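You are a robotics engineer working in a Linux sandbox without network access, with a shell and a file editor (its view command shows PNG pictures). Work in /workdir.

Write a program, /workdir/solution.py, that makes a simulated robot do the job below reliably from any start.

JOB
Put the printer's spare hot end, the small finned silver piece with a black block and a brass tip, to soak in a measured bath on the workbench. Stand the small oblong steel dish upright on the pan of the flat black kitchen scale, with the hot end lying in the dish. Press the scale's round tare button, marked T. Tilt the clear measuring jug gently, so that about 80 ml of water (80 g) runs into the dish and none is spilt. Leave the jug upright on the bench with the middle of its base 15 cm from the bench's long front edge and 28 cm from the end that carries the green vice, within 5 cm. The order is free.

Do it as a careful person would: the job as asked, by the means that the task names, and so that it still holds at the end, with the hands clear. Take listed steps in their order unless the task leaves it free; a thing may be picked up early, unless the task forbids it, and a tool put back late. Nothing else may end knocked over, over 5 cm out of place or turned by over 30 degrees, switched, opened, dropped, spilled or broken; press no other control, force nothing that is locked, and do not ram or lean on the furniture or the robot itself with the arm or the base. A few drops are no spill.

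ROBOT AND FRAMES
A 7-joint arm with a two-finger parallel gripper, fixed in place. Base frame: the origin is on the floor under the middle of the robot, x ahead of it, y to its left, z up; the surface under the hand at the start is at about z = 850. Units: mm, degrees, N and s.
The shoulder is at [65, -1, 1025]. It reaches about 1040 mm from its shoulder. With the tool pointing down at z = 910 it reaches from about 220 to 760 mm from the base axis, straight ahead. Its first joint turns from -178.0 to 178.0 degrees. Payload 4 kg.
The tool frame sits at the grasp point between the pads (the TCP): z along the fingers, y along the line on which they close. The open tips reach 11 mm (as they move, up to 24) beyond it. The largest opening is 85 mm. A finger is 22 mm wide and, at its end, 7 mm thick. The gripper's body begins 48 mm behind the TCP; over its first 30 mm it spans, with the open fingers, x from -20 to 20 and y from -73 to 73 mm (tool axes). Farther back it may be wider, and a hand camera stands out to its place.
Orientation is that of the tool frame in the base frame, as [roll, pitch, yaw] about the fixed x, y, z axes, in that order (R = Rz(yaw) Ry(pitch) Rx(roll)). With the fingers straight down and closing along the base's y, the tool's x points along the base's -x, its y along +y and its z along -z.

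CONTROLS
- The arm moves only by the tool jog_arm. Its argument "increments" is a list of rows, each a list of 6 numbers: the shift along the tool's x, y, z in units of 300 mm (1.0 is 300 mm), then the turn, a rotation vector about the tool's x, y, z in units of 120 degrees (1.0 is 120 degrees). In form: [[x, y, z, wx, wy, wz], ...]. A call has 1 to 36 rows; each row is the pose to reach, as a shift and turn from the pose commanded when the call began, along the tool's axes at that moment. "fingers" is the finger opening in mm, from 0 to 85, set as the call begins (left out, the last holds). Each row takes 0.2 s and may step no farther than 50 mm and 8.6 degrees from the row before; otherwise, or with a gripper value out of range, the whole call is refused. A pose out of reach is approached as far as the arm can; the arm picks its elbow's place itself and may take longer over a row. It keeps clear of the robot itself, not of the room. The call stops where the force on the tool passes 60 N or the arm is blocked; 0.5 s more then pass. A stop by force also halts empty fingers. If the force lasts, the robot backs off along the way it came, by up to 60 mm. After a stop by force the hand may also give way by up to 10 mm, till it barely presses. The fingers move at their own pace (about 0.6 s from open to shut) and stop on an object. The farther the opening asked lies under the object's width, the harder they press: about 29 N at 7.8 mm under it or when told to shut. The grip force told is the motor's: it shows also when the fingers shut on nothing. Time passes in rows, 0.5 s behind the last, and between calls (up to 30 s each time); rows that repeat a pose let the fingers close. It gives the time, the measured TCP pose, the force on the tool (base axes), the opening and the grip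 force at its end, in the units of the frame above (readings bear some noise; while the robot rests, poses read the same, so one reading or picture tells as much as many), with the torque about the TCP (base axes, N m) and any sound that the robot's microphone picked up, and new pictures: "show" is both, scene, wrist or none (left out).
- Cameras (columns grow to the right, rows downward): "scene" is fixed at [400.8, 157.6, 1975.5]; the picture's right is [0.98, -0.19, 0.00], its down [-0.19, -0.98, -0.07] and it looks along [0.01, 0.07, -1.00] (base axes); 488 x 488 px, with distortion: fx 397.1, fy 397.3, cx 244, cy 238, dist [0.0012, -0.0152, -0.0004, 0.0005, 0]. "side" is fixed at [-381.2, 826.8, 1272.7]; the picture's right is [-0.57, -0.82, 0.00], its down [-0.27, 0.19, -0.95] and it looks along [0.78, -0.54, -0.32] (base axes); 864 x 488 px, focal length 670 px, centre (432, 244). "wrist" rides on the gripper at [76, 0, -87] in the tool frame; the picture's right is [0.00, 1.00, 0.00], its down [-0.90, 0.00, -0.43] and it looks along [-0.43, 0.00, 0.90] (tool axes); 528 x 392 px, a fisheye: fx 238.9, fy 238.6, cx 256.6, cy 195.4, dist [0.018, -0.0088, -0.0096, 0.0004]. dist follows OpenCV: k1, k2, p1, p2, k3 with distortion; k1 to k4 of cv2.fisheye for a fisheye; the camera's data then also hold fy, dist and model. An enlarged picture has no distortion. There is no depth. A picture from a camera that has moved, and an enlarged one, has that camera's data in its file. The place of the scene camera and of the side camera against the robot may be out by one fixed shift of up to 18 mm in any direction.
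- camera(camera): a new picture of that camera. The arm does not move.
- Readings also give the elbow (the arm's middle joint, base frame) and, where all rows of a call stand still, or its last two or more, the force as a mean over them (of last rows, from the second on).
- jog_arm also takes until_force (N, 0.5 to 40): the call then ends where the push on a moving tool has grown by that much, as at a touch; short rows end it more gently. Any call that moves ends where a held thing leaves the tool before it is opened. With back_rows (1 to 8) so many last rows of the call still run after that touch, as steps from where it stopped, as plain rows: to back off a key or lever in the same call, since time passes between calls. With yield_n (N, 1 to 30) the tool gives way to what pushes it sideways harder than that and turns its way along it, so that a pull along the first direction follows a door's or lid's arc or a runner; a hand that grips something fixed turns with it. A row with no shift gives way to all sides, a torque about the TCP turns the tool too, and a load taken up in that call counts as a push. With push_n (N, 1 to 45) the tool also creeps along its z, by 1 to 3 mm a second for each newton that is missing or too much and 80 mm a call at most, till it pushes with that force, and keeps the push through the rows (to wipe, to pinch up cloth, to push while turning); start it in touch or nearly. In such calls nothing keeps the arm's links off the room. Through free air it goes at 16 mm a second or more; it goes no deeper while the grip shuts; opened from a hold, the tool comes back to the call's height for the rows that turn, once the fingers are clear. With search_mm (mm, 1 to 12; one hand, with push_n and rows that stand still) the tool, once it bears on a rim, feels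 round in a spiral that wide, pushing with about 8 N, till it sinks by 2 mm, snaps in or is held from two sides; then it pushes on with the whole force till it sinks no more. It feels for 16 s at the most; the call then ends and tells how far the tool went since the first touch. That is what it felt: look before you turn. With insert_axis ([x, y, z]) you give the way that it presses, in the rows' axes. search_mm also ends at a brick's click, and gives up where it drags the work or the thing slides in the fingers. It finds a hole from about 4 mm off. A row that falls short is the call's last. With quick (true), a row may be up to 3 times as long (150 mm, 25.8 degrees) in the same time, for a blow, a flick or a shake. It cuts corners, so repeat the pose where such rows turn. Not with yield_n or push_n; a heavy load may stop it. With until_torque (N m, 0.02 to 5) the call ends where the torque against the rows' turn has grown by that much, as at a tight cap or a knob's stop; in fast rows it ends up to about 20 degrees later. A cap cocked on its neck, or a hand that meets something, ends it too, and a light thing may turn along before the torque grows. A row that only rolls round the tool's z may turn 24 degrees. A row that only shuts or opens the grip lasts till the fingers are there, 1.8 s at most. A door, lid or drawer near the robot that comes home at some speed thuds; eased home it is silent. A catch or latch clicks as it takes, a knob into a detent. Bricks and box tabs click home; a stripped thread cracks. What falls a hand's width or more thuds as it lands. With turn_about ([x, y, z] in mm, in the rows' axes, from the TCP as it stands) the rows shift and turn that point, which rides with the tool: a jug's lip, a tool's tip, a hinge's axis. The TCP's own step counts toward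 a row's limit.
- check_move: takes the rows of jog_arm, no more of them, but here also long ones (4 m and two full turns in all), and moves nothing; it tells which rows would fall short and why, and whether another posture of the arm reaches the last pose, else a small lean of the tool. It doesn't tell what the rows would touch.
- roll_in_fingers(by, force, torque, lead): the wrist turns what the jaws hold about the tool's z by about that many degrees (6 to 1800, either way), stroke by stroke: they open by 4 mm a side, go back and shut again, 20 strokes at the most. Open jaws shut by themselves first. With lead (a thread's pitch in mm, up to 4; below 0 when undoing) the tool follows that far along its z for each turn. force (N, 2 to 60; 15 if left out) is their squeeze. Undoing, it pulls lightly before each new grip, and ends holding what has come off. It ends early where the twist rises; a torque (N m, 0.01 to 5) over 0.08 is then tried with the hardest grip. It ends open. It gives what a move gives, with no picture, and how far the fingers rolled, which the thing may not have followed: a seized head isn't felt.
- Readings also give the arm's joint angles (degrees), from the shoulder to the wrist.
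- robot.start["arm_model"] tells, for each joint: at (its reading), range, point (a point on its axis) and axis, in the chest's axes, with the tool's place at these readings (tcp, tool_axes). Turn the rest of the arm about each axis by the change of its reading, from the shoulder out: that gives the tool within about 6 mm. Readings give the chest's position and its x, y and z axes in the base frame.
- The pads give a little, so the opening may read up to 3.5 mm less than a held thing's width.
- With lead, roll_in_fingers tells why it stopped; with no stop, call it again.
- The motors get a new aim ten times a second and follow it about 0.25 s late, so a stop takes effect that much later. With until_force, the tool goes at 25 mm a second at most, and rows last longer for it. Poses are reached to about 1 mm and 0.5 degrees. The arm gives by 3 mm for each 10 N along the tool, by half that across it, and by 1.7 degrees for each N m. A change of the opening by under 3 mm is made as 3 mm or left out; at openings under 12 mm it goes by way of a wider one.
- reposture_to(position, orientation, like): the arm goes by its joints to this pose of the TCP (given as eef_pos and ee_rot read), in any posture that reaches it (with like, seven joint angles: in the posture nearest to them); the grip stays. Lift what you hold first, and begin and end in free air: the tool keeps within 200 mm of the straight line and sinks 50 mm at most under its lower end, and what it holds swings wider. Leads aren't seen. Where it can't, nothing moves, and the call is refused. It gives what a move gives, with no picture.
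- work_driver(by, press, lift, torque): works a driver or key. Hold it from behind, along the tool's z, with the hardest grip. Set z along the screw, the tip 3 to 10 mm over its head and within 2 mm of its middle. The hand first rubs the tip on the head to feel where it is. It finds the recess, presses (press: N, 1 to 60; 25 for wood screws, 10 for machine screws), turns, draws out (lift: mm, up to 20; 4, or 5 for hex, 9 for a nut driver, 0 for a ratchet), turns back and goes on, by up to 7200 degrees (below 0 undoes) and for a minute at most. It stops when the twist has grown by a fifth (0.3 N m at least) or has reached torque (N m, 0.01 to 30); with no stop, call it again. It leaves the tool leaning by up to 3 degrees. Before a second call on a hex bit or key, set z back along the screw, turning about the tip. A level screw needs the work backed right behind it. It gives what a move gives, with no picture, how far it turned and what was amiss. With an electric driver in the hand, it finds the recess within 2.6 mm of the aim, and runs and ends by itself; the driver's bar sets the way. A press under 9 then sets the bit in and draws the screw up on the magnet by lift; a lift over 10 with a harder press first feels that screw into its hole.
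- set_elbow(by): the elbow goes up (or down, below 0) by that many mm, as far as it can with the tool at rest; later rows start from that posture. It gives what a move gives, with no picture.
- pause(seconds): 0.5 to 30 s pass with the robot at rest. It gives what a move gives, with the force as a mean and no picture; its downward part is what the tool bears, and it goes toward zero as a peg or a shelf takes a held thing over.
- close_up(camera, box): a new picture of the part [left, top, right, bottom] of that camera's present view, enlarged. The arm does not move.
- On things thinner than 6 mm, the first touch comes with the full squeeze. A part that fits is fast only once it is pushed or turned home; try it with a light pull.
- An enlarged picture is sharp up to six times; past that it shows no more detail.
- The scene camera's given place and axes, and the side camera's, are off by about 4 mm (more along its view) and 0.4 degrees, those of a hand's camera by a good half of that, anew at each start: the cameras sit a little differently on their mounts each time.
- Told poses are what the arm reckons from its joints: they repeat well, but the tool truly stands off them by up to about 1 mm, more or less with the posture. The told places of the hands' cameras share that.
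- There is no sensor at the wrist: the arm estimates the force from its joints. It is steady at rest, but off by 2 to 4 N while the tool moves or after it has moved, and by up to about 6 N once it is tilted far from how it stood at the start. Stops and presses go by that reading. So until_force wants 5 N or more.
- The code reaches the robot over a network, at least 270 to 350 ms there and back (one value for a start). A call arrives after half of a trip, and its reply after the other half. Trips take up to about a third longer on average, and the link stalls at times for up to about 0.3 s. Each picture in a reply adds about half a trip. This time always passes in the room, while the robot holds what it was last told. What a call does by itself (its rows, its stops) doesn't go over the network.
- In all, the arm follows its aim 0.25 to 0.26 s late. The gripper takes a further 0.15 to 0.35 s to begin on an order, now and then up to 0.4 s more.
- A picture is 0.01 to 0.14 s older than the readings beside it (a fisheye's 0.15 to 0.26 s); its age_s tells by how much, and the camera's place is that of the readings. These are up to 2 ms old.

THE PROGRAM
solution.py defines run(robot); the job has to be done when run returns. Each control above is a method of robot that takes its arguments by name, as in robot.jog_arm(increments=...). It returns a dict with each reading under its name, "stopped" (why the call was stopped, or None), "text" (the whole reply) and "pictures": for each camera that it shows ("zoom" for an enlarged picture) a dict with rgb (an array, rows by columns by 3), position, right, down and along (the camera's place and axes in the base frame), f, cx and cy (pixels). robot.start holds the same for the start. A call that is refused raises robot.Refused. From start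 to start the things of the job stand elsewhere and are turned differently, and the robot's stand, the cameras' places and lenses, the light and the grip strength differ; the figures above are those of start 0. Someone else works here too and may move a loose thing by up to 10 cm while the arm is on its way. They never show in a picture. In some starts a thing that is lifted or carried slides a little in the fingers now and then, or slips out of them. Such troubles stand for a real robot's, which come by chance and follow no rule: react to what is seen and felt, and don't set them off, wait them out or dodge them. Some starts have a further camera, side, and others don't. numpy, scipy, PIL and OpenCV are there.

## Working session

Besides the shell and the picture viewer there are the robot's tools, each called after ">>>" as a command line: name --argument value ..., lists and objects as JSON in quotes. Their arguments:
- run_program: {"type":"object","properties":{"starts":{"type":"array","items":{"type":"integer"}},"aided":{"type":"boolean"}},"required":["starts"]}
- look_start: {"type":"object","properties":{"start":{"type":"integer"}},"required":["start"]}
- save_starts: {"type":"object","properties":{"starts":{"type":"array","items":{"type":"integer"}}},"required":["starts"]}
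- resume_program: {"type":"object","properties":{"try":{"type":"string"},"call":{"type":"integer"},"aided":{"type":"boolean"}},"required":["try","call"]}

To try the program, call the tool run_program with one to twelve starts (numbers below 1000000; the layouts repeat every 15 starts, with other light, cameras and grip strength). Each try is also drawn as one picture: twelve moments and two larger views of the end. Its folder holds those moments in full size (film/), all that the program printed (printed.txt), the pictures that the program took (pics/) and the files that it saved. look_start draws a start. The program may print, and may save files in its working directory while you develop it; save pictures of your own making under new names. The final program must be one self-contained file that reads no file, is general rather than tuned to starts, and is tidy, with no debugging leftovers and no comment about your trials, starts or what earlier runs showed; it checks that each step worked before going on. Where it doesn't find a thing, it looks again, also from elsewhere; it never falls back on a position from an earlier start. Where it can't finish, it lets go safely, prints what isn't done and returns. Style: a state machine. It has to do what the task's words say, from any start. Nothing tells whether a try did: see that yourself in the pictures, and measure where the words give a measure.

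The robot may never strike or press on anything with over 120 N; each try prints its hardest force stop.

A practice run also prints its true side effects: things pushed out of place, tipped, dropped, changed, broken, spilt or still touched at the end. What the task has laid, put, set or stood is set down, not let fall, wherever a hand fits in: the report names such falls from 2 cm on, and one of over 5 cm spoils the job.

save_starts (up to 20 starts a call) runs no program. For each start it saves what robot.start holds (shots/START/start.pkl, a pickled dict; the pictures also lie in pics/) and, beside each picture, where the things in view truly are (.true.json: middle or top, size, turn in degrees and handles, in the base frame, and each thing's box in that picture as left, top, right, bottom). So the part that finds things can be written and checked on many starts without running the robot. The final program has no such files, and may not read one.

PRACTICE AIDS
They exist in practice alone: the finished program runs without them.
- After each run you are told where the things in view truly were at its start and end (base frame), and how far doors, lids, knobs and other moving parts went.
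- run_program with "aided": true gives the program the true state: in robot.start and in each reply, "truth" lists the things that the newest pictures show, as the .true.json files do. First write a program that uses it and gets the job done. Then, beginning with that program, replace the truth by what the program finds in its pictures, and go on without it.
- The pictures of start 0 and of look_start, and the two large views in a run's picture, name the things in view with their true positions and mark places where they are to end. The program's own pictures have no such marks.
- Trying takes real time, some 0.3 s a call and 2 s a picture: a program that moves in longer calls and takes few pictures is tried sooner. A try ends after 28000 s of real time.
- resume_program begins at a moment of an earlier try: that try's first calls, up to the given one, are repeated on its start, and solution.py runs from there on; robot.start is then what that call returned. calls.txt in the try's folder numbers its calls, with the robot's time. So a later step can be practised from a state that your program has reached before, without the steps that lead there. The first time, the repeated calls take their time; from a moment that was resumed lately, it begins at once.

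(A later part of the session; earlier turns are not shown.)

```bash
cd /workdir; ls; ls dev; ls runs | tail -40; for s in 0 2 4 7 8 12; do echo "=== $s"; cat runs/018_start$s/out.txt | cut -c1-220; done
```

```text
dev
pics
runs
shots
solution.py
start0
base.py
e1.py
e10.py
e11.py
e12.py
e13.py
e14.py
e2.py
e3.py
e4.py
e5.py
e6.py
e7.py
e8.py
e9.py
e_head.py
glyphs.txt
j1.py
j2.py
k1.py
kin.py
lg.py
ls_truth.py
m0.png
m1.png
mk_glyphs.py
mont.py
p_arm.py
p_geo.py
p_ocr.py
s1.py
s2.py
s3.py
s4.py
s5.py
t_ocr.py
t_ocr2.py
util.py
002_start4
003_start15
003_start2
003_start5
003_start6
003_start8
003_start9
004_start5
005_start5
006_start10
007_start10
008_start10
009_start11
010_start5
011_start5
012_start11
013_start11
014_start0
014_start3
015_start5
016_start5
017_start5
018_start0
018_start1
018_start12
018_start14
018_start2
018_start4
018_start7
018_start8
=== 0
look t 8.9 p [176.1, 481.7, 1154.0] F [0.3, 0.4, -0.1] M [-0.09, 0.13, 0.11] gap 0.0 23.2 q [75. 12. -1. 76.  0. 74.  1.] None
look t 13.3 p [480.0, 268.8, 1154.1] F [-0.2, 1.3, -0.7] M [-0.12, 0.05, -0.01] gap 0.0 23.4 q [44. 12. 15. 76. -5. 75.  4.] None
look t 18.4 p [555.8, -43.4, 1154.8] F [0.4, 1.5, -2.9] M [-0.25, -0.01, -0.01] gap 0.0 23.9 q [19. 13. 32. 76. -9. 75.  8.] None
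     kitchen scale [228.0, 629.0, 859.0] -45.0 0
     steel dish [622.0, 304.0, 864.0] -139.0 0
dish clear 20.808103282653775 -1 -12 -1
dish t 46.2 p [606.7, 328.7, 882.9] F [-1.1, 1.4, 1.3] M [-0.25, -0.26, 0.16] gap 2.8 24.1 q [ 28.  69. -22.  22.  22. 103.   5.] None
     steel dish [622.0, 305.0, 910.0] -139.0 0
lifted t 47.9 p [606.6, 328.9, 933.4] F [0.1, 0.8, -2.0] M [0.03, -0.01, 0.01] gap 2.8 24.2 q [ 31.  72. -21.   5.  22. 116.   9.] None
     steel dish [246.0, 649.0, 918.0] -45.0 0
set t 61.8 p [223.6, 631.7, 905.9] F [-0.4, 0.5, -0.4] M [-0.08, -0.04, 0.08] gap 2.8 23.8 q [ 75.  64. -22.  28.  29.  97.  50.] stopped in row 5: the force on the tool changed by as much as was asked; the commanded pos
MOVED near spare hot end steel dish [246.0, 649.0, 918.0] -45.0 [247.0, 649.0, 882.0] -45.0
     spare hot end [525.0, 240.0, 861.0] -136.0 0
hot clear 33.248762013377075 -1 0 0 -1 16.96267800987053
hot t 87.5 p [513.6, 229.4, 879.5] F [-0.9, 0.8, -0.2] M [0.15, -0.08, 0.01] gap 16.1 28.5 q [23. 36. -6. 88.  4. 56. 14.] None
     spare hot end [525.0, 240.0, 861.0] -136.0 0
     spare hot end [525.0, 240.0, 911.0] -136.0 0
lifted t 89.2 p [513.0, 229.2, 929.3] F [-0.6, 0.9, -2.4] M [-0.21, 0.0, -0.09] gap 16.1 29.1 q [23. 33. -7. 84.  4. 64. 14.] None
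     spare hot end [235.0, 662.0, 917.0] -45.0 12
lay t 103.5 p [246.3, 650.5, 911.1] F [-1.3, 1.0, -2.3] M [0.01, -0.21, 0.04] gap 16.1 28.4 q [ 71.  60. -11.  34.   9.  86.  58.] stopped in row 10: the force on the tool changed by as much as was asked; the commanded p
open t 105.7 p [246.1, 649.5, 911.0] F [-1.6, 0.7, -1.8] M [-0.02, -0.17, -0.01] gap 20.6 0.1 q [ 71.  60. -11.  34.   9.  87.  58.] None
     steel dish [247.0, 649.0, 882.0] -45.0 0
     steel dish [247.0, 649.0, 882.0] -45.0 0
     spare hot end [234.0, 661.0, 883.0] -45.0 0
press t 125.4 p [206.3, 529.5, 892.3] F [1.4, -1.5, 3.1] M [-0.14, 0.04, 0.03] gap 0.0 18.8 q [ 82.  40.  13.  78.  -9.  63. -68.] None
     measuring jug [686.0, 191.0, 922.0] -45.0 0
pre t 141.7 p [624.2, 181.5, 1036.4] F [-0.9, 1.5, -0.5] M [-0.09, 0.03, 0.24] gap 30.1 0.0 q [ 12.  44.  23.  54. -46.  96. -62.] None
jug t 148.0 p [624.5, 181.1, 980.3] F [-3.2, 0.9, 1.1] M [-0.61, 0.08, -0.08] gap 6.3 28.5 q [ 12.  46.  23.  60. -46.  90. -58.] None
     grip jug rpy [  0.     0.14 -44.32] in hand: turn [0.7  0.05 0.81] lip off [-1.   -0.12  1.94] gap 6.3
lift t 151.8 p [623.7, 181.6, 1040.5] F [-2.7, 0.8, -9.8] M [0.05, 0.05, 0.01] gap 5.2 27.1 q [ 11.  44.  22.  52. -46.  97. -63.] None
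     held jug rpy [-18.87   9.79 -36.82] in hand: turn [-19.08   8.04   9.52] lip off [ -1.73  -6.83 -39.83] gap 5.2
the hand did not get where it was sent (stopped in row 8: the held thing left the tool; the commanded pose is now the measured one)
=== 2
look t 10.8 p [557.3, -43.5, 1154.0] F [-0.7, 0.9, 1.1] M [-0.04, -0.28, -0.02] gap 0.0 25.4 q [-3. 12.  3. 75. -1. 75.  1.] None
look t 15.1 p [478.8, 269.7, 1153.3] F [-0.8, 1.3, -0.6] M [-0.12, -0.24, -0.06] gap 0.0 25.2 q [ 22.  13. -14.  75.   4.  75.  -3.] None
look t 20.7 p [176.7, 481.2, 1155.7] F [0.2, -0.4, -0.7] M [0.15, -0.04, 0.04] gap 0.0 24.9 q [ 52.  14. -32.  75.  10.  75.  -7.] None
     kitchen scale [299.0, 629.0, 859.0] -45.0 0
     steel dish [693.0, 304.0, 864.0] -139.0 0
dish clear 7.878745708341405 -1 0 -1
dish t 44.2 p [673.9, 325.8, 880.0] F [-0.1, 0.1, 0.2] M [-0.01, -0.06, 0.0] gap 2.9 26.2 q [28. 65. -2. 27.  1. 88. 13.] None
     steel dish [692.0, 305.0, 916.0] -139.0 0
lifted t 45.8 p [673.0, 326.1, 932.8] F [-1.3, 0.6, -0.4] M [-0.01, 0.01, -0.11] gap 2.9 25.9 q [ 28.  67.  -1.  14.   1. 100.  13.] None
     steel dish [319.0, 648.0, 922.0] -45.0 0
set t 58.6 p [297.8, 628.9, 901.9] F [-0.8, 0.5, 1.0] M [-0.13, -0.12, 0.02] gap 2.9 25.8 q [ 65.  60. -17.  37.  15.  84.  60.] stopped in row 6: the force on the tool changed by as much as was asked; the commanded pose
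MOVED near spare hot end steel dish [319.0, 648.0, 922.0] -45.0 [318.0, 649.0, 882.0] -45.0
     spare hot end [605.0, 237.0, 861.0] -155.0 0
hot clear 25.221887205942878 -1 0 12 -1 1.524754596779843
hot t 83.0 p [585.6, 228.0, 879.3] F [-0.8, 0.3, 0.7] M [0.02, -0.19, 0.1] gap 16.1 30.8 q [25. 36.  4. 89. -4. 43.  5.] None
     spare hot end [605.0, 237.0, 861.0] -155.0 0
     spare hot end [605.0, 238.0, 913.0] -155.0 0
lifted t 84.6 p [585.8, 228.8, 931.2] F [-1.0, 0.8, -0.2] M [-0.24, -0.25, 0.02] gap 16.1 30.5 q [25. 33.  4. 84. -3. 51.  4.] None
the hand did not get where it was sent (stopped in row 5: the held thing left the tool; the commanded pose is now the measured one)
=== 4
look t 9.8 p [176.6, 481.2, 1154.2] F [1.6, -2.2, 0.9] M [0.36, 0.22, -0.05] gap 0.0 23.8 q [76. 12.  0. 76. -0. 75.  1.] None
look t 14.3 p [478.6, 269.0, 1153.1] F [-0.2, -0.2, 0.8] M [-0.1, -0.1, 0.1] gap 0.0 23.3 q [45. 12. 17. 76. -5. 75.  5.] None
look t 19.4 p [555.9, -42.9, 1155.7] F [-1.0, -0.5, -0.1] M [-0.07, -0.06, 0.04] gap 0.0 23.0 q [20. 13. 34. 76. -9. 75.  7.] None
     kitchen scale [299.0, 629.0, 859.0] -45.0 0
     steel dish [555.0, 138.0, 864.0] 164.0 0
dish clear 34.87909526150645 -1 0 -1
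dish t 47.4 p [562.4, 165.8, 882.6] F [1.8, -1.3, 1.7] M [0.04, 0.34, 0.09] gap 2.8 24.2 q [ 25.  38.  12.  83.  -9.  59. -27.] None
     steel dish [556.0, 138.0, 914.0] 164.0 0
lifted t 49.0 p [563.1, 165.8, 932.9] F [-0.1, -0.5, -2.2] M [-0.06, -0.12, -0.09] gap 2.8 23.8 q [ 25.  35.  13.  79.  -8.  67. -28.] None
     steel dish [319.0, 649.0, 922.0] -45.0 0
set t 63.7 p [298.2, 628.1, 900.4] F [0.1, -1.3, 2.0] M [0.14, -0.03, -0.01] gap 2.8 23.9 q [ 64.  60. -19.  38.  17.  84.  59.] stopped in row 6: the force on the tool changed by as much as was asked; the commanded pose
MOVED near spare hot end steel dish [319.0, 649.0, 922.0] -45.0 [319.0, 648.0, 882.0] -45.0
     spare hot end [633.0, 232.0, 861.0] -105.0 0
hot clear 19.92220214263071 -1 -18 12 -1 53.612833823840504
hot t 90.2 p [621.0, 213.0, 883.9] F [-0.1, -1.1, 1.1] M [0.02, 0.14, -0.09] gap 0.0 23.6 q [16. 35. -8. 94. 10. 29. 49.] None
     spare hot end [633.0, 232.0, 861.0] -105.0 0
     spare hot end [643.0, 233.0, 861.0] -101.0 0
lifted t 91.8 p [620.7, 214.0, 932.3] F [-0.4, -1.5, -1.2] M [0.05, 0.1, 0.13] gap 0.0 23.7 q [17. 31. -6. 90.  6. 37. 52.] None
     spare hot end [643.0, 233.0, 861.0] -101.0 0
lay t 105.7 p [320.9, 646.1, 897.4] F [1.1, -1.6, 3.0] M [0.15, 0.13, 0.1] gap 0.0 23.5 q [ 56.  61. -24.  37.  10.  79.  66.] stopped in row 14: the force on the tool changed by as much as was asked; the commanded pose 
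open t 107.9 p [320.9, 646.2, 897.8] F [1.1, -1.4, 2.9] M [0.22, 0.11, 0.1] gap 6.0 0.1 q [ 56.  61. -24.  37.  10.  79.  66.] None
     steel dish [317.0, 646.0, 882.0] -45.0 0
     steel dish [317.0, 646.0, 882.0] -45.0 0
     spare hot end [643.0, 233.0, 861.0] -101.0 0
press t 127.6 p [277.4, 528.9, 892.3] F [-0.2, -2.2, 5.4] M [0.11, -0.04, -0.04] gap 0.0 19.0 q [ 70.  43.   5.  72.  -4.  66. -65.] None
     measuring jug [757.0, 191.0, 922.0] -45.0 0
the hand did not get where it was sent (out of reach)
=== 7
look t 10.8 p [556.8, -42.9, 1154.7] F [0.0, 0.5, 0.4] M [0.11, 0.22, 0.01] gap 0.0 33.3 q [-5. 12.  1. 75. -0. 75.  0.] None
look t 15.1 p [480.1, 269.6, 1153.3] F [1.0, 0.6, 1.3] M [0.07, 0.38, 0.07] gap 0.0 33.8 q [ 21.  13. -16.  75.   5.  75.  -3.] None
look t 20.9 p [177.1, 481.2, 1155.8] F [-0.2, 0.6, -0.3] M [0.06, 0.24, -0.05] gap 0.0 33.6 q [ 51.  14. -34.  75.  10.  75.  -7.] None
     kitchen scale [193.0, 664.0, 859.0] -45.0 0
     steel dish [433.0, 166.0, 864.0] 114.0 0
dish clear 115.90651666995888 -1 0 -1
dish t 47.1 p [406.4, 154.5, 883.2] F [0.5, 0.7, -1.5] M [0.11, 0.28, -0.12] gap 2.9 37.2 q [ 36.  22.  17. 114.  -9.  45.  99.] None
     steel dish [433.0, 166.0, 914.0] 114.0 0
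lifted t 48.8 p [406.6, 153.7, 933.0] F [-0.9, 0.8, -1.3] M [0.03, 0.06, -0.12] gap 2.9 37.0 q [ 39.  17.  19. 109.  -7.  54.  98.] None
     steel dish [212.0, 683.0, 921.0] 135.0 1
set t 62.0 p [192.0, 663.3, 901.0] F [-1.5, -0.1, 1.0] M [0.17, 0.1, -0.01] gap 2.9 37.0 q [79. 60.  3. 35. -2. 86. 57.] stopped in row 7: the force on the tool changed by as much as was asked; the commanded pose now lie
MOVED near spare hot end steel dish [212.0, 683.0, 921.0] 135.0 [212.0, 684.0, 882.0] 135.0
     spare hot end [527.0, 267.0, 861.0] -105.0 0
hot clear 18.92432583102112 -1 -18 12 -1 43.403509175912006
hot t 89.1 p [514.7, 249.2, 884.3] F [-0.3, 0.9, 2.8] M [-0.06, 0.29, 0.16] gap 0.0 34.0 q [ 44.  27.  17. 110.  -9.  22.  55.] None
     spare hot end [527.0, 267.0, 861.0] -105.0 0
     spare hot end [535.0, 268.0, 861.0] -102.0 0
lifted t 90.8 p [514.4, 248.2, 932.1] F [-0.9, 0.4, 1.2] M [0.07, 0.3, 0.0] gap 0.0 33.5 q [ 45.  22.  19. 107.  -7.  31.  53.] None
     spare hot end [535.0, 268.0, 861.0] -102.0 0
lay t 105.0 p [214.8, 681.6, 897.5] F [-1.8, -0.3, 4.2] M [0.04, -0.04, -0.12] gap 0.0 32.2 q [ 72.  58.  -1.  41. -10.  76.  65.] None
open t 107.8 p [214.6, 681.3, 897.8] F [-0.9, 0.5, -0.1] M [0.18, 0.12, -0.14] gap 6.0 0.0 q [ 72.  58.  -1.  41. -10.  76.  65.] None
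     steel dish [214.0, 686.0, 882.0] 135.0 0
     steel dish [214.0, 686.0, 882.0] 135.0 0
     spare hot end [535.0, 268.0, 861.0] -102.0 0
press t 129.5 p [170.8, 564.3, 892.2] F [-1.6, -0.5, 4.7] M [-0.14, 0.03, -0.01] gap 0.0 31.6 q [ 88.  44.  18.  72. -14.  67. -69.] None
     measuring jug [650.0, 226.0, 922.0] -45.0 0
pre t 149.8 p [589.1, 216.1, 1035.8] F [-0.1, 1.5, -0.2] M [-0.04, 0.39, 0.03] gap 30.0 0.1 q [ 15.  39.  20.  63. -44.  90. -62.] None
jug t 156.4 p [587.9, 216.1, 980.6] F [-1.9, -1.3, 0.2] M [-0.27, 0.86, -0.08] gap 6.5 41.6 q [ 16.  41.  19.  69. -44.  84. -58.] None
     grip jug rpy [ -0.     0.37 -43.99] in hand: turn [0.78 0.25 0.4 ] lip off [0.38 0.45 2.05] gap 6.5
lift t 160.3 p [589.0, 216.2, 1040.9] F [1.3, 1.1, -7.2] M [-0.16, 0.85, 0.12] gap 6.5 41.6 q [ 15.  38.  19.  62. -43.  90. -63.] None
     held jug rpy [ -1.22  -0.12 -44.08] in hand: turn [-1.46 -0.26  0.28] lip off [-0.21  3.61  0.06] gap 6.5
at pan t 170.0 p [208.1, 613.2, 1040.0] F [-0.3, 2.2, -7.8] M [-0.39, 0.67, -0.1] gap 6.0 41.7 q [  75.   26.   10.   84.  -32.   46. -118.] None
     held jug rpy [  3.29   2.14 -44.78] in hand: turn [1.46 1.69 0.56] lip off [-0.57  1.98 -1.47] gap 6.0
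30 t 175.1 p [205.7, 616.8, 1022.1] F [1.3, 0.1, -6.4] M [0.19, 1.18, -0.05] gap 6.0 41.5 q [  93.   40.   24.   58.   -4.   74. -140.] None
     tilt jug rpy [  1.79 -28.38 -44.11] in hand: turn [3.57 3.28 1.1 ] lip off [ 0.75 -1.06 -1.02] gap 6.0
     held jug rpy [  0.     2.04 -44.33] in hand: turn [1.47 3.57 0.9 ] lip off [1.08 2.3  0.15] gap 6.0
down t 196.9 p [517.7, -41.3, 987.8] F [1.6, -0.2, -6.0] M [0.03, 0.64, -0.18] gap 6.0 41.5 q [ -3.  35.  32.  80. -38.  92. -30.] stopped in row 9: the force on the tool changed by as much as was asked; the commanded po
     measuring jug [582.0, -32.0, 922.0] -46.0 0
[573.06 -21.05 850.  ]
=== 8
look t 9.1 p [175.8, 480.8, 1153.8] F [0.5, -0.4, 0.5] M [0.12, 0.0, -0.15] gap 0.0 15.9 q [77. 12.  0. 76. -0. 75.  1.] None
look t 13.5 p [479.9, 269.9, 1153.3] F [0.2, -0.9, 1.3] M [0.02, -0.01, -0.02] gap 0.0 16.1 q [45. 13. 17. 75. -5. 75.  4.] None
look t 18.9 p [557.8, -42.9, 1153.6] F [-0.2, 1.0, 1.6] M [-0.1, 0.12, -0.14] gap 0.0 16.1 q [ 20.  13.  34.  76. -10.  75.   8.] None
     kitchen scale [264.0, 593.0, 859.0] -45.0 0
     steel dish [513.0, 106.0, 864.0] -128.0 0
dish clear 86.86112303515569 -1 0 -1
dish t 49.6 p [490.2, 124.0, 882.8] F [0.2, -0.2, 2.1] M [0.01, 0.05, 0.06] gap 2.9 17.3 q [ 34.  31.  27. 101. -17.  52.  52.] None
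     steel dish [512.0, 106.0, 915.0] -128.0 0
lifted t 51.3 p [489.7, 123.1, 934.0] F [0.4, 0.1, 0.2] M [0.04, 0.05, -0.13] gap 2.9 16.8 q [ 35.  26.  28.  97. -14.  60.  49.] None
     steel dish [284.0, 612.0, 917.0] -45.0 0
set t 63.8 p [263.3, 592.4, 906.5] F [0.0, -0.4, 2.1] M [-0.07, 0.03, -0.02] gap 2.9 17.2 q [73. 50.  4. 55. -3. 75. 66.] stopped in row 5: the force on the tool changed by as much as was asked; the commanded pose now li
MOVED near spare hot end steel dish [284.0, 612.0, 917.0] -45.0 [283.0, 613.0, 882.0] -45.0
     spare hot end [599.0, 203.0, 861.0] 35.0 0
hot clear 20.615790033306126 1 -18 12 1 4.461506676082905
hot t 92.1 p [603.3, 216.3, 885.8] F [-1.5, -1.2, 3.4] M [0.2, -0.05, -0.05] gap 0.0 17.7 q [41. 38. 17. 90.  9. 40.  2.] stopped in row 2: the held thing left the tool; the commanded pose is now the measured one
     spare hot end [599.0, 203.0, 861.0] 35.0 0
     spare hot end [604.0, 198.0, 861.0] 33.0 0
lifted t 93.8 p [603.9, 215.6, 932.8] F [0.1, 0.0, 1.8] M [0.18, 0.32, -0.2] gap 0.0 17.4 q [41. 34. 17. 86.  9. 47.  4.] None
     spare hot end [604.0, 198.0, 861.0] 33.0 0
lay t 109.4 p [278.5, 617.6, 897.3] F [0.3, -1.4, 5.8] M [0.19, 0.11, 0.13] gap 0.0 11.9 q [  81.   63.   25.   32.  -11.   92. -113.] None
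open t 112.1 p [278.2, 617.5, 897.7] F [0.1, -0.5, 2.8] M [0.14, 0.1, 0.05] gap 6.1 0.0 q [  81.   63.   25.   32.  -11.   93. -113.] None
     steel dish [285.0, 615.0, 882.0] -45.0 0
     steel dish [285.0, 615.0, 882.0] -45.0 0
     spare hot end [604.0, 198.0, 861.0] 33.0 0
press t 134.1 p [242.4, 493.3, 892.2] F [-0.1, -1.4, 7.2] M [0.22, 0.17, 0.03] gap 0.0 11.9 q [ 79.  37.  16.  84. -12.  60. -61.] None
     measuring jug [721.0, 156.0, 922.0] -45.0 0
the hand did not get where it was sent (out of reach)
=== 12
look t 9.9 p [176.0, 481.0, 1154.0] F [0.1, -1.2, -1.9] M [0.31, 0.01, 0.08] gap 0.0 30.1 q [77. 12.  1. 76. -1. 75.  1.] None
look t 14.4 p [480.1, 269.1, 1153.5] F [0.9, 0.3, -1.4] M [0.03, 0.18, 0.02] gap 0.0 30.4 q [46. 12. 18. 76. -5. 75.  5.] None
look t 19.7 p [556.6, -42.8, 1154.2] F [0.9, 1.1, -1.0] M [0.03, 0.23, -0.19] gap 0.0 30.5 q [18. 13. 31. 76. -9. 75.  7.] None
     kitchen scale [193.0, 664.0, 859.0] -45.0 0
     steel dish [373.0, 263.0, 864.0] -50.0 0
dish clear 172.54650282541388 -1 0 -1
MOVED pre dish steel dish [373.0, 263.0, 864.0] -50.0 [433.0, 207.0, 864.0] -50.0
dish t 49.7 p [351.3, 243.8, 883.3] F [0.5, -0.1, -0.5] M [-0.06, 0.07, -0.04] gap 0.0 31.0 q [ 60.  23.  27. 114. -14.  47. 105.] None
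     steel dish [433.0, 207.0, 864.0] -50.0 0
lifted t 51.4 p [350.6, 244.8, 933.2] F [0.4, -1.0, -2.8] M [0.13, 0.17, 0.01] gap 0.0 30.4 q [ 63.  18.  29. 109. -11.  55. 102.] None
     steel dish [433.0, 207.0, 864.0] -50.0 0
set t 63.1 p [191.8, 662.8, 894.4] F [0.9, -1.0, -1.6] M [0.22, 0.09, 0.17] gap 0.0 30.4 q [ 84.  60.  20.  37. -17.  85.  63.] None
     spare hot end [525.0, 282.0, 861.0] -100.0 0
hot clear 18.90164407676413 -1 -18 12 -1 48.078280816541735
hot t 93.0 p [515.2, 262.3, 883.9] F [0.4, -0.1, 1.6] M [0.18, 0.06, -0.02] gap 0.0 27.8 q [ 39.  28.  11. 109.  -7.  23.  57.] None
     spare hot end [525.0, 282.0, 861.0] -100.0 0
the hand did not get where it was sent (stopped in row 3: the held thing left the tool; the commanded pose is now the measured one)
```

```bash
cd /workdir; cat dev/p_geo.py dev/p_arm.py
```

```text
import numpy as np
import cv2
from scipy import ndimage
from scipy.optimize import least_squares, minimize
from scipy.spatial.transform import Rotation

# Lengths are in mm and angles in degrees. A thing's pose is (origin, axes).
BENCH_Z = 850.0
UP = np.array([0.0, 0.0, 1.0])
SHOULDER = np.array([65.0, 0.0, 1025.0])
TIP = 24.0                                   # fingertips beyond the TCP
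CAMERA_AT = np.array([76.0, 0.0, -87.0])     # wrist camera, tool frame
CAMERA_LEAN = 25.6


class Trouble(Exception):
    """A step did not work; the text says what was seen or felt."""


# ---------------------------------------------------------------- geometry

def unit(v):
    return np.asarray(v, float) / np.linalg.norm(v)


def flat(v):
    return np.array([v[0], v[1], 0.0])


def at_height(p, z):
    return np.array([p[0], p[1], z])


def turn(axis, degrees):
    return Rotation.from_rotvec(unit(axis) * np.radians(degrees)).as_matrix()


def turn_vector(R):
    return np.degrees(Rotation.from_matrix(R).as_rotvec())


def by_vector(degrees):
    return Rotation.from_rotvec(np.radians(degrees)).as_matrix()


def bearing(v):
    return np.degrees(np.arctan2(v[1], v[0]))


def wrap(degrees):
    return (degrees + 180) % 360 - 180


def tool_axes(z, x):
    z = unit(z)
    x = unit(x - z * (x @ z))
    return np.column_stack([x, np.cross(z, x), z])


def project(pic, points):
    """Pixel places of base-frame points in a picture."""
    d = np.asarray(points, float) - pic["position"]
    x, y, z = d @ pic["right"], d @ pic["down"], d @ pic["along"]
    k = pic.get("dist")
    if pic.get("model") == "fisheye":
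        r = np.hypot(x, y) + 1e-9
        t = np.minimum(np.arctan2(r, z), 1.4)
        s = t * np.polyval([k[3], k[2], k[1], k[0], 1], t * t) / r
        a, b = x * s, y * s
    else:
        a, b = x / np.maximum(z, 1), y / np.maximum(z, 1)
        if k is not None:
            s = np.polyval([k[4], k[1], k[0], 1], np.minimum(a * a + b * b, 1.5))
            a, b = a * s, b * s
    return np.stack([pic["cx"] + pic["f"] * a, pic["cy"] + pic.get("fy", pic["f"]) * b], -1)


# --------------------------------------------------------------------- arm

def wrist_of(p, R):
    return p - 310 * R[:, 2]


def wrist_twist(p, R):
    """How far the camera side of the hand is turned from facing outward."""
    return wrap(bearing(np.cross(UP, R[:, 1])) - bearing(wrist_of(p, R) - SHOULDER))


def spare_reach(p, R):
    return 732 - np.linalg.norm(wrist_of(p, R) - SHOULDER)


def within_reach(p, R):
    """The place p, drawn in level towards the robot as far as the arm needs."""
    d = wrist_of(p, R) - SHOULDER
    excess = np.hypot(d[0], d[1]) - np.sqrt(max(718 ** 2 - d[2] ** 2, 0))
    return p - unit(flat(d)) * max(excess, 0)


def view_pose(camera, target, top):
    """The tool pose that puts the wrist camera at 'camera', aimed at 'target'."""
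    R = tool_axes(target - camera, top) @ turn([0, 1, 0], CAMERA_LEAN)
    return within_reach(camera - R @ CAMERA_AT, R), R


class Arm:
    """Moves the tool through poses given in the base frame."""

    def __init__(self, robot):
        self.robot = robot
        self.note(robot.start)

    def note(self, reply):
        self.reply = reply
        self.p = np.array(reply["eef_pos"], float)
        self.R = Rotation.from_euler("xyz", reply["ee_rot"], degrees=True).as_matrix()
        self.gap = reply["finger_gap"]
        self.joints = reply["joint angles"]
        self.stopped = reply.get("stopped")

    def follow(self, poses, start=None, **options):
        """Runs through the poses; False if the arm was stopped on the way."""
        for i in range(0, len(poses), 36):
            p0, R0 = start or (self.p, self.R)
            rows = [np.r_[R0.T @ (p - p0) / 300, turn_vector(R0.T @ R) / 120].tolist()
                    for p, R in poses[i:i + 36]]
            self.note(self.robot.jog_arm(increments=rows, **options))
            start = poses[i:i + 36][-1]
            if self.stopped or np.linalg.norm(start[0] - self.p) > 12:
                return False
        return True

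    def path(self, p, R, step, spin):
        """An eased line that keeps the wrist off the base axis and the last joint off its stop."""
        first, last = (flat(wrist_of(*pose) - SHOULDER) for pose in ((self.p, self.R), (p, R)))
        twist = self.joints[6] + wrap(wrist_twist(self.p, self.R) - self.joints[6])
        yaw = wrap(bearing(last) - bearing(first)) + wrist_twist(p, R) - twist
        rest = turn_vector(self.R.T @ turn(UP, -yaw) @ R)
        need = max(np.linalg.norm(p - self.p) / step, (abs(yaw) + np.linalg.norm(rest)) / spin)
        t = np.linspace(0, 1, int(1.5 * need) + 2)[1:]
        poses = []
        for s in t * t * (3 - 2 * t):
            here, axes = self.p + (p - self.p) * s, turn(UP, yaw * s) @ self.R @ by_vector(rest * s)
            out = flat(wrist_of(here, axes) - SHOULDER)
            least = min(400, np.linalg.norm(first) * (1 - s) + np.linalg.norm(last) * s)
            poses.append((here + unit(out) * max(0, least - np.linalg.norm(out)), axes))
        longest = np.linalg.norm(np.diff([self.p] + [q for q, _ in poses], axis=0), axis=1).max()
        return poses if longest < 49 else self.path(p, R, step * 0.8, spin * 0.8)

    def move(self, p, R=None, step=45, spin=8, **options):
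        """A free move, which has to arrive."""
        if not self.follow(self.path(p, self.R if R is None else R, step, spin), **options):
            raise Trouble("the hand did not get where it was sent (%s)" % (self.stopped or "out of reach"))

    def feel(self, p, force=7, step=2.5):
        """A slow straight move that ends at a touch; True if it touched."""
        n = int(np.linalg.norm(p - self.p) / step) + 1
        poses = [(self.p + (p - self.p) * s, self.R) for s in np.arange(1, n + 1) / n]
        return not self.follow(poses, until_force=force)

    def fingers(self, opening):
        self.note(self.robot.jog_arm(increments=[[0] * 6] * 5, fingers=opening))

    def travel(self, p, R, over, **options):
        """Goes to a pose by way of the height 'over'."""
        if self.p[2] < over - 5:
            self.move(within_reach(at_height(self.p, over), self.R))
        self.move(within_reach(at_height(p, max(over, p[2])), R), R, **options)
        if abs(self.joints[2]) > 25:
            self.note(self.robot.set_elbow(by=300))
        if np.linalg.norm(self.p - p) > 3:
            self.move(p, R)

    def unfold(self, p, R):
        """Goes to a pose in free air and takes up the plain elbow-up posture there."""
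        like = [bearing(wrist_of(p, R) - SHOULDER), 15, 0, 75, 0, 70, wrist_twist(p, R)]
        try:
            self.note(self.robot.reposture_to(
                position=p.tolist(), like=[float(q) for q in like],
                orientation=Rotation.from_matrix(R).as_euler("xyz", degrees=True).tolist()))
        except self.robot.Refused:
            print("REFUSED")
            self.move(p, R)
```

```bash
cd /workdir; cat dev/e14.py
```

```text
import pickle
OUT=open('out.txt','w')
def print(*a): OUT.write(' '.join(map(str,a))+'\n'); OUT.flush()
np.set_printoptions(precision=2, suppress=True, linewidth=160)
U=np.array([1,-1,0])/2**.5; V=np.array([1,1,0])/2**.5
LOG=[]; T={}
def rec(a,tag,rep):
    tr={t['name']:t for t in rep.get('truth',[])}
    for k,p in rep['pictures'].items():
        for n in ('position','right','down','along'): p[n]=np.array(p[n],float)
        q=dict(p); q['png']=cv2.imencode('.png',q.pop('rgb'))[1]
        LOG.append(dict(tag=tag,cam=k,pic=q,truth=tr,p=a.p,R=a.R,gap=a.gap))
    for n,t in tr.items():
        if n in T and 'centre' in t and np.linalg.norm(np.array(t['centre'])-T[n]['centre'])>6 and t['centre'][2]-T[n]['centre'][2]<3 and n not in ('small bolt',) and not tag.startswith(('held','tilt','over','left')): print('MOVED',tag,n,T[n]['centre'],T[n]['yaw'],t['centre'],t['yaw'])
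    T.update(tr); return p
def snap(a,tag,cam='wrist'): return rec(a,tag,a.robot.camera(camera=cam))
def zoomon(a,pic,P,r,tag,cam='wrist'):
    half=max(33,pic['f']*r/np.linalg.norm(P-pic['position'])); c=project(pic,P); h,w=pic['rgb'].shape[:2]
    half=min(half,h/2-1); x=int(np.clip(c[0]-half,0,w-2*half-1)); y=int(np.clip(c[1]-half,0,h-2*half-1))
    return rec(a,tag,a.robot.close_up(camera=cam,box=[x,y,x+int(2*half),y+int(2*half)]))
def say(a,tag):
    l=a.reply; print(tag,'t',l['time'],'p',l['eef_pos'],'F',l['force'],'M',l['moment'],'gap',l['finger_gap'],l['finger_force'],'q',np.round(l['joint angles']),l['stopped'])
def tr(n): t=T[n]; print('    ',n,t['centre'],t['yaw'],t['tilt']); return t
def near(a,n,r,hgt):
    P=np.array(T[n]['centre']); out=unit(flat(P-SHOULDER))
    C=at_height(P-out*60,850+hgt); a.travel(*view_pose(C,P-out*(20+r*.7),out),1070,fingers=0)
    pic=snap(a,'near '+n); P=np.array(T[n]['centre']); zoomon(a,pic,P,r,'nearz '+n); return tr(n)
def jug_truth(t):
    c=np.array(t['centre']); h=np.array(t['handles'][0])
    best=None
    for s in (-5,5):
        def res(x):
            Q=turn(UP,x[2])@turn([0,1,0],x[1])@turn([1,0,0],x[0]); ext=np.abs(Q[2])@t['size']/2
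            return np.r_[c+Q@[80,0,8]-h,np.degrees(np.arccos(min(1,Q[2,2])))-t['tilt'],x[2]-t['yaw'],2*ext-np.diff(t['foot_top_z'])]
        r=least_squares(res,[s,-t['tilt']*.9,t['yaw']])
        if best is None or r.cost<best.cost: best=r
    x=best.x; Q=turn(UP,x[2])@turn([0,1,0],x[1])@turn([1,0,0],x[0]); return c+Q@[-13.5,0,-72.5],Q,x
def rim_grasp(az=115,lean=32,depth=14,tap=.08):
    n=turn(UP,-az)@[1,0,0]; tg=np.cross(UP,n); up=UP*np.cos(tap)+n*np.sin(tap); l=np.radians(lean)
    return n*(56-depth*.06)+UP*(145-depth),tool_axes(-up*np.cos(l)-tg*np.sin(l),tg)
def clear_of_jug(p,R):
    t=T['measuring jug']; e=turn(UP,t['yaw'])@[1,0,0]; ax=np.array(t['centre'])-13.5*e
    S=np.array([[0,35,-25,18],[0,-35,-25,18],[0,50,-60,22],[0,-50,-60,22],[0,0,-100,42],[0,0,-150,45],[81,0,-100,26],[55,20,-150,28],[55,-20,-150,28],[-35,0,-100,25]])
    P=p+S[:,:3]@R.T; d=(P-ax)*[1,1,0]; s=np.clip(d@e,-62,88)
    side=np.minimum(np.linalg.norm(d,axis=1)-60,np.linalg.norm(d-s[:,None]*e,axis=1)-14)
    return (np.hypot(np.maximum(side,0),np.maximum(P[:,2]-995,0))-S[:,3]).min()
def main(robot):
    a=Arm(robot); rec(a,'start',robot.start)
    front=np.array(T['workbench'].get('top',T['workbench'].get('centre')))@V-290; endu=np.array(T['workbench'].get('top',T['workbench'].get('centre')))@U+710
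    looks=[32,-12,-50]
    if a.p@U>46: looks=looks[::-1]
    for i,az in enumerate(looks):
        out=turn(UP,az)@V; C=at_height(SHOULDER+540*out,1260); p,R=view_pose(C,C-57*out-410*UP,out)
        if i==0: a.unfold(p,R); a.fingers(0)
        else: a.travel(p,R,1100)
        say(a,'look'); snap(a,'look%d'%i)
        rec(a,'lookz%d'%i,robot.close_up(camera='wrist',box=[110,0,404,294]))
    sc=near(a,'kitchen scale',135,330); sc=np.array(sc['centre']); pan=at_height(sc+18*V,868); btn=at_height(sc+55*U-86*V,871); disp=at_height(sc-86*V,868)
    spot=pan+10*V
    d=near(a,'steel dish',80,280); e=turn(UP,d['yaw'])@[1,0,0]; c=[]
    def ok(g,R,up=55): return spare_reach(g+up*UP,R)>0 and abs(wrist_twist(g,R))<150
    for s in (1,-1):
      for w in (1,-1):
        for lean in (0,-12,12,-22,22):
          for f in (1,-1):
            R=tool_axes(-UP,s*e)@turn([0,1,0],lean); g=at_height(np.array(d['centre'])+29*w*R[:,1],859+abs(lean)*.12)-TIP*R[:,2]
            R2=tool_axes(-UP,f*U)@turn([0,1,0],lean); g2=spot+29*w*R2[:,1]+(9+abs(lean)*.12)*UP-TIP*R2[:,2]
            if ok(g,R) and ok(g2,R2,40): c.append((min(25,clear_of_jug(g,R))-abs(wrist_twist(g,R))/20-abs(wrist_twist(g2,R2))/40-abs(lean)/3,w,lean,f,g,R,g2,R2))
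    _,w,lean,f,g,R,g2,R2=max(c,key=lambda x:x[0]); print('dish clear',clear_of_jug(g,R),w,lean,f)
    a.travel(g+55*UP,R,1060,fingers=26); snap(a,'pre dish'); a.move(g+25*UP); a.feel(g,step=5); a.fingers(0); say(a,'dish')
    a.move(g+50*UP,step=20); snap(a,'held dish'); tr('steel dish'); say(a,'lifted')
    g=g2; a.travel(g+40*UP,R2,1060); snap(a,'over dish'); tr('steel dish'); a.move(g+8*UP); a.feel(g-6*UP,6); say(a,'set'); a.fingers(20); a.move(a.p+38*UP)
    h=near(a,'spare hot end',55,260); e=turn(UP,h['yaw'])@[1,0,0]; c=[]
    for s in (1,-1):
        for roll in (0,-10,10,-18,18):
          for lean in (0,-12,12,-22,22):
           for f in (1,-1):
            R=tool_axes(-UP,s*e)@turn([1,0,0],roll)@turn([0,1,0],lean); g=at_height(np.array(h['centre'])+16*e,855+abs(roll)*.2+abs(lean)*.17)-TIP*R[:,2]
            R2=tool_axes(-UP,f*U)@turn([0,1,0],lean); g2=spot+(-18+16*s*f)*U+(2+5+abs(lean)*.17)*UP-TIP*R2[:,2]
            if ok(g,R) and ok(g2,R2,42): c.append((min(15,clear_of_jug(g,R))-abs(wrist_twist(g,R))/40-abs(wrist_twist(g2,R2))/40-abs(roll)/3-abs(lean)/4+2*s*f,s,roll,lean,f,g,R,g2,R2))
    _,s,roll,lean,f,g,R,g2,R2=max(c,key=lambda x:x[0]); print('hot clear',clear_of_jug(g,R),s,roll,lean,f,wrist_twist(g,R))
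    a.travel(g+55*UP,R,1060,fingers=36); snap(a,'pre hot'); a.move(g+25*UP); a.feel(g,step=5); a.fingers(0); say(a,'hot'); tr('spare hot end')
    a.move(g+50*UP,step=20); snap(a,'held hot'); tr('spare hot end'); say(a,'lifted')
    g=g2; a.travel(g+42*UP,R2,1060); snap(a,'over hot'); tr('spare hot end'); a.move(g+28*UP); a.feel(g-6*UP,6); say(a,'lay'); a.fingers(a.gap+5); say(a,'open'); a.move(a.p+20*UP,step=10); snap(a,'left hot'); tr('steel dish'); a.move(a.p+20*UP)
    near(a,'steel dish',80,280); tr('spare hot end')
    R=tool_axes(-UP,unit(U+V)); a.travel(btn+(TIP+12)*UP,R,1000,fingers=0); a.feel(btn+(TIP-6)*UP,7,2); say(a,'press'); a.move(a.p+40*UP)
    snap(a,'tared')
    t=near(a,'measuring jug',115,400); o,Q,_=jug_truth(t); h,G=rim_grasp(); g,R=o+Q@h,Q@G
    a.travel(within_reach(g+55*UP,R),R,1080,fingers=30); pic=snap(a,'pre jug'); say(a,'pre'); a.move(g+42*UP); a.feel(g,step=5); a.fingers(0); say(a,'jug')
    def inhand(tag):
        snap(a,tag); rec(a,tag+' z',robot.close_up(camera='wrist',box=[95,35,295,235])); o,Q,x=jug_truth(T['measuring jug']); J=a.R.T@Q; b=a.R.T@(o-a.p)
        print('    ',tag,'rpy',x,'in hand: turn',turn_vector(G@J),'lip off',G@(b+J@[-74,0,143])+h-[-74,0,143],'gap',a.gap); return b,J
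    inhand('grip jug'); a.move(g+60*UP,step=10); say(a,'lift'); b,J=inhand('held jug')
    def pose(th,extra=0):
        Q=turn(V,-th)@turn(UP,-45); c,s=np.cos(np.radians(th)),np.sin(np.radians(th))
        L=spot-5*U; L[2]=880+143*c-22*s+np.interp(th,[20,35],[30,0])+extra; R=Q@J.T
        return L-R@(b+J@[-74,0,143]),R
    p,R=pose(0); a.move((a.p+p)/2-50*V,R,step=25); a.move(p,R,step=25); say(a,'at pan'); b,J=inhand('held jug')
    a.follow([pose(t) for t in np.arange(2,31,2.)]); say(a,'30'); inhand('tilt jug')
    a.follow([pose(t) for t in np.arange(28,-1,-2.)])
    goal=at_height((endu-280)*U+(front+150)*V,850); R=turn(UP,-45)@J.T; g=goal-R@b
    a.move(a.p-70*V+70*U,step=25); a.move(g+55*UP,R,step=28); b,J=inhand('held jug'); R=turn(UP,-45)@J.T; g=goal-R@b
    a.move(g+12*UP,R,step=15); a.feel(g-10*UP,6,2); say(a,'down'); a.fingers(30); a.move(a.p+55*UP,step=15); snap(a,'left jug'); tr('measuring jug'); print(goal)
def run(robot):
    try: main(robot)
    except Trouble as e: print(e)
    finally: pickle.dump(LOG,open('log.pkl','wb'))
```

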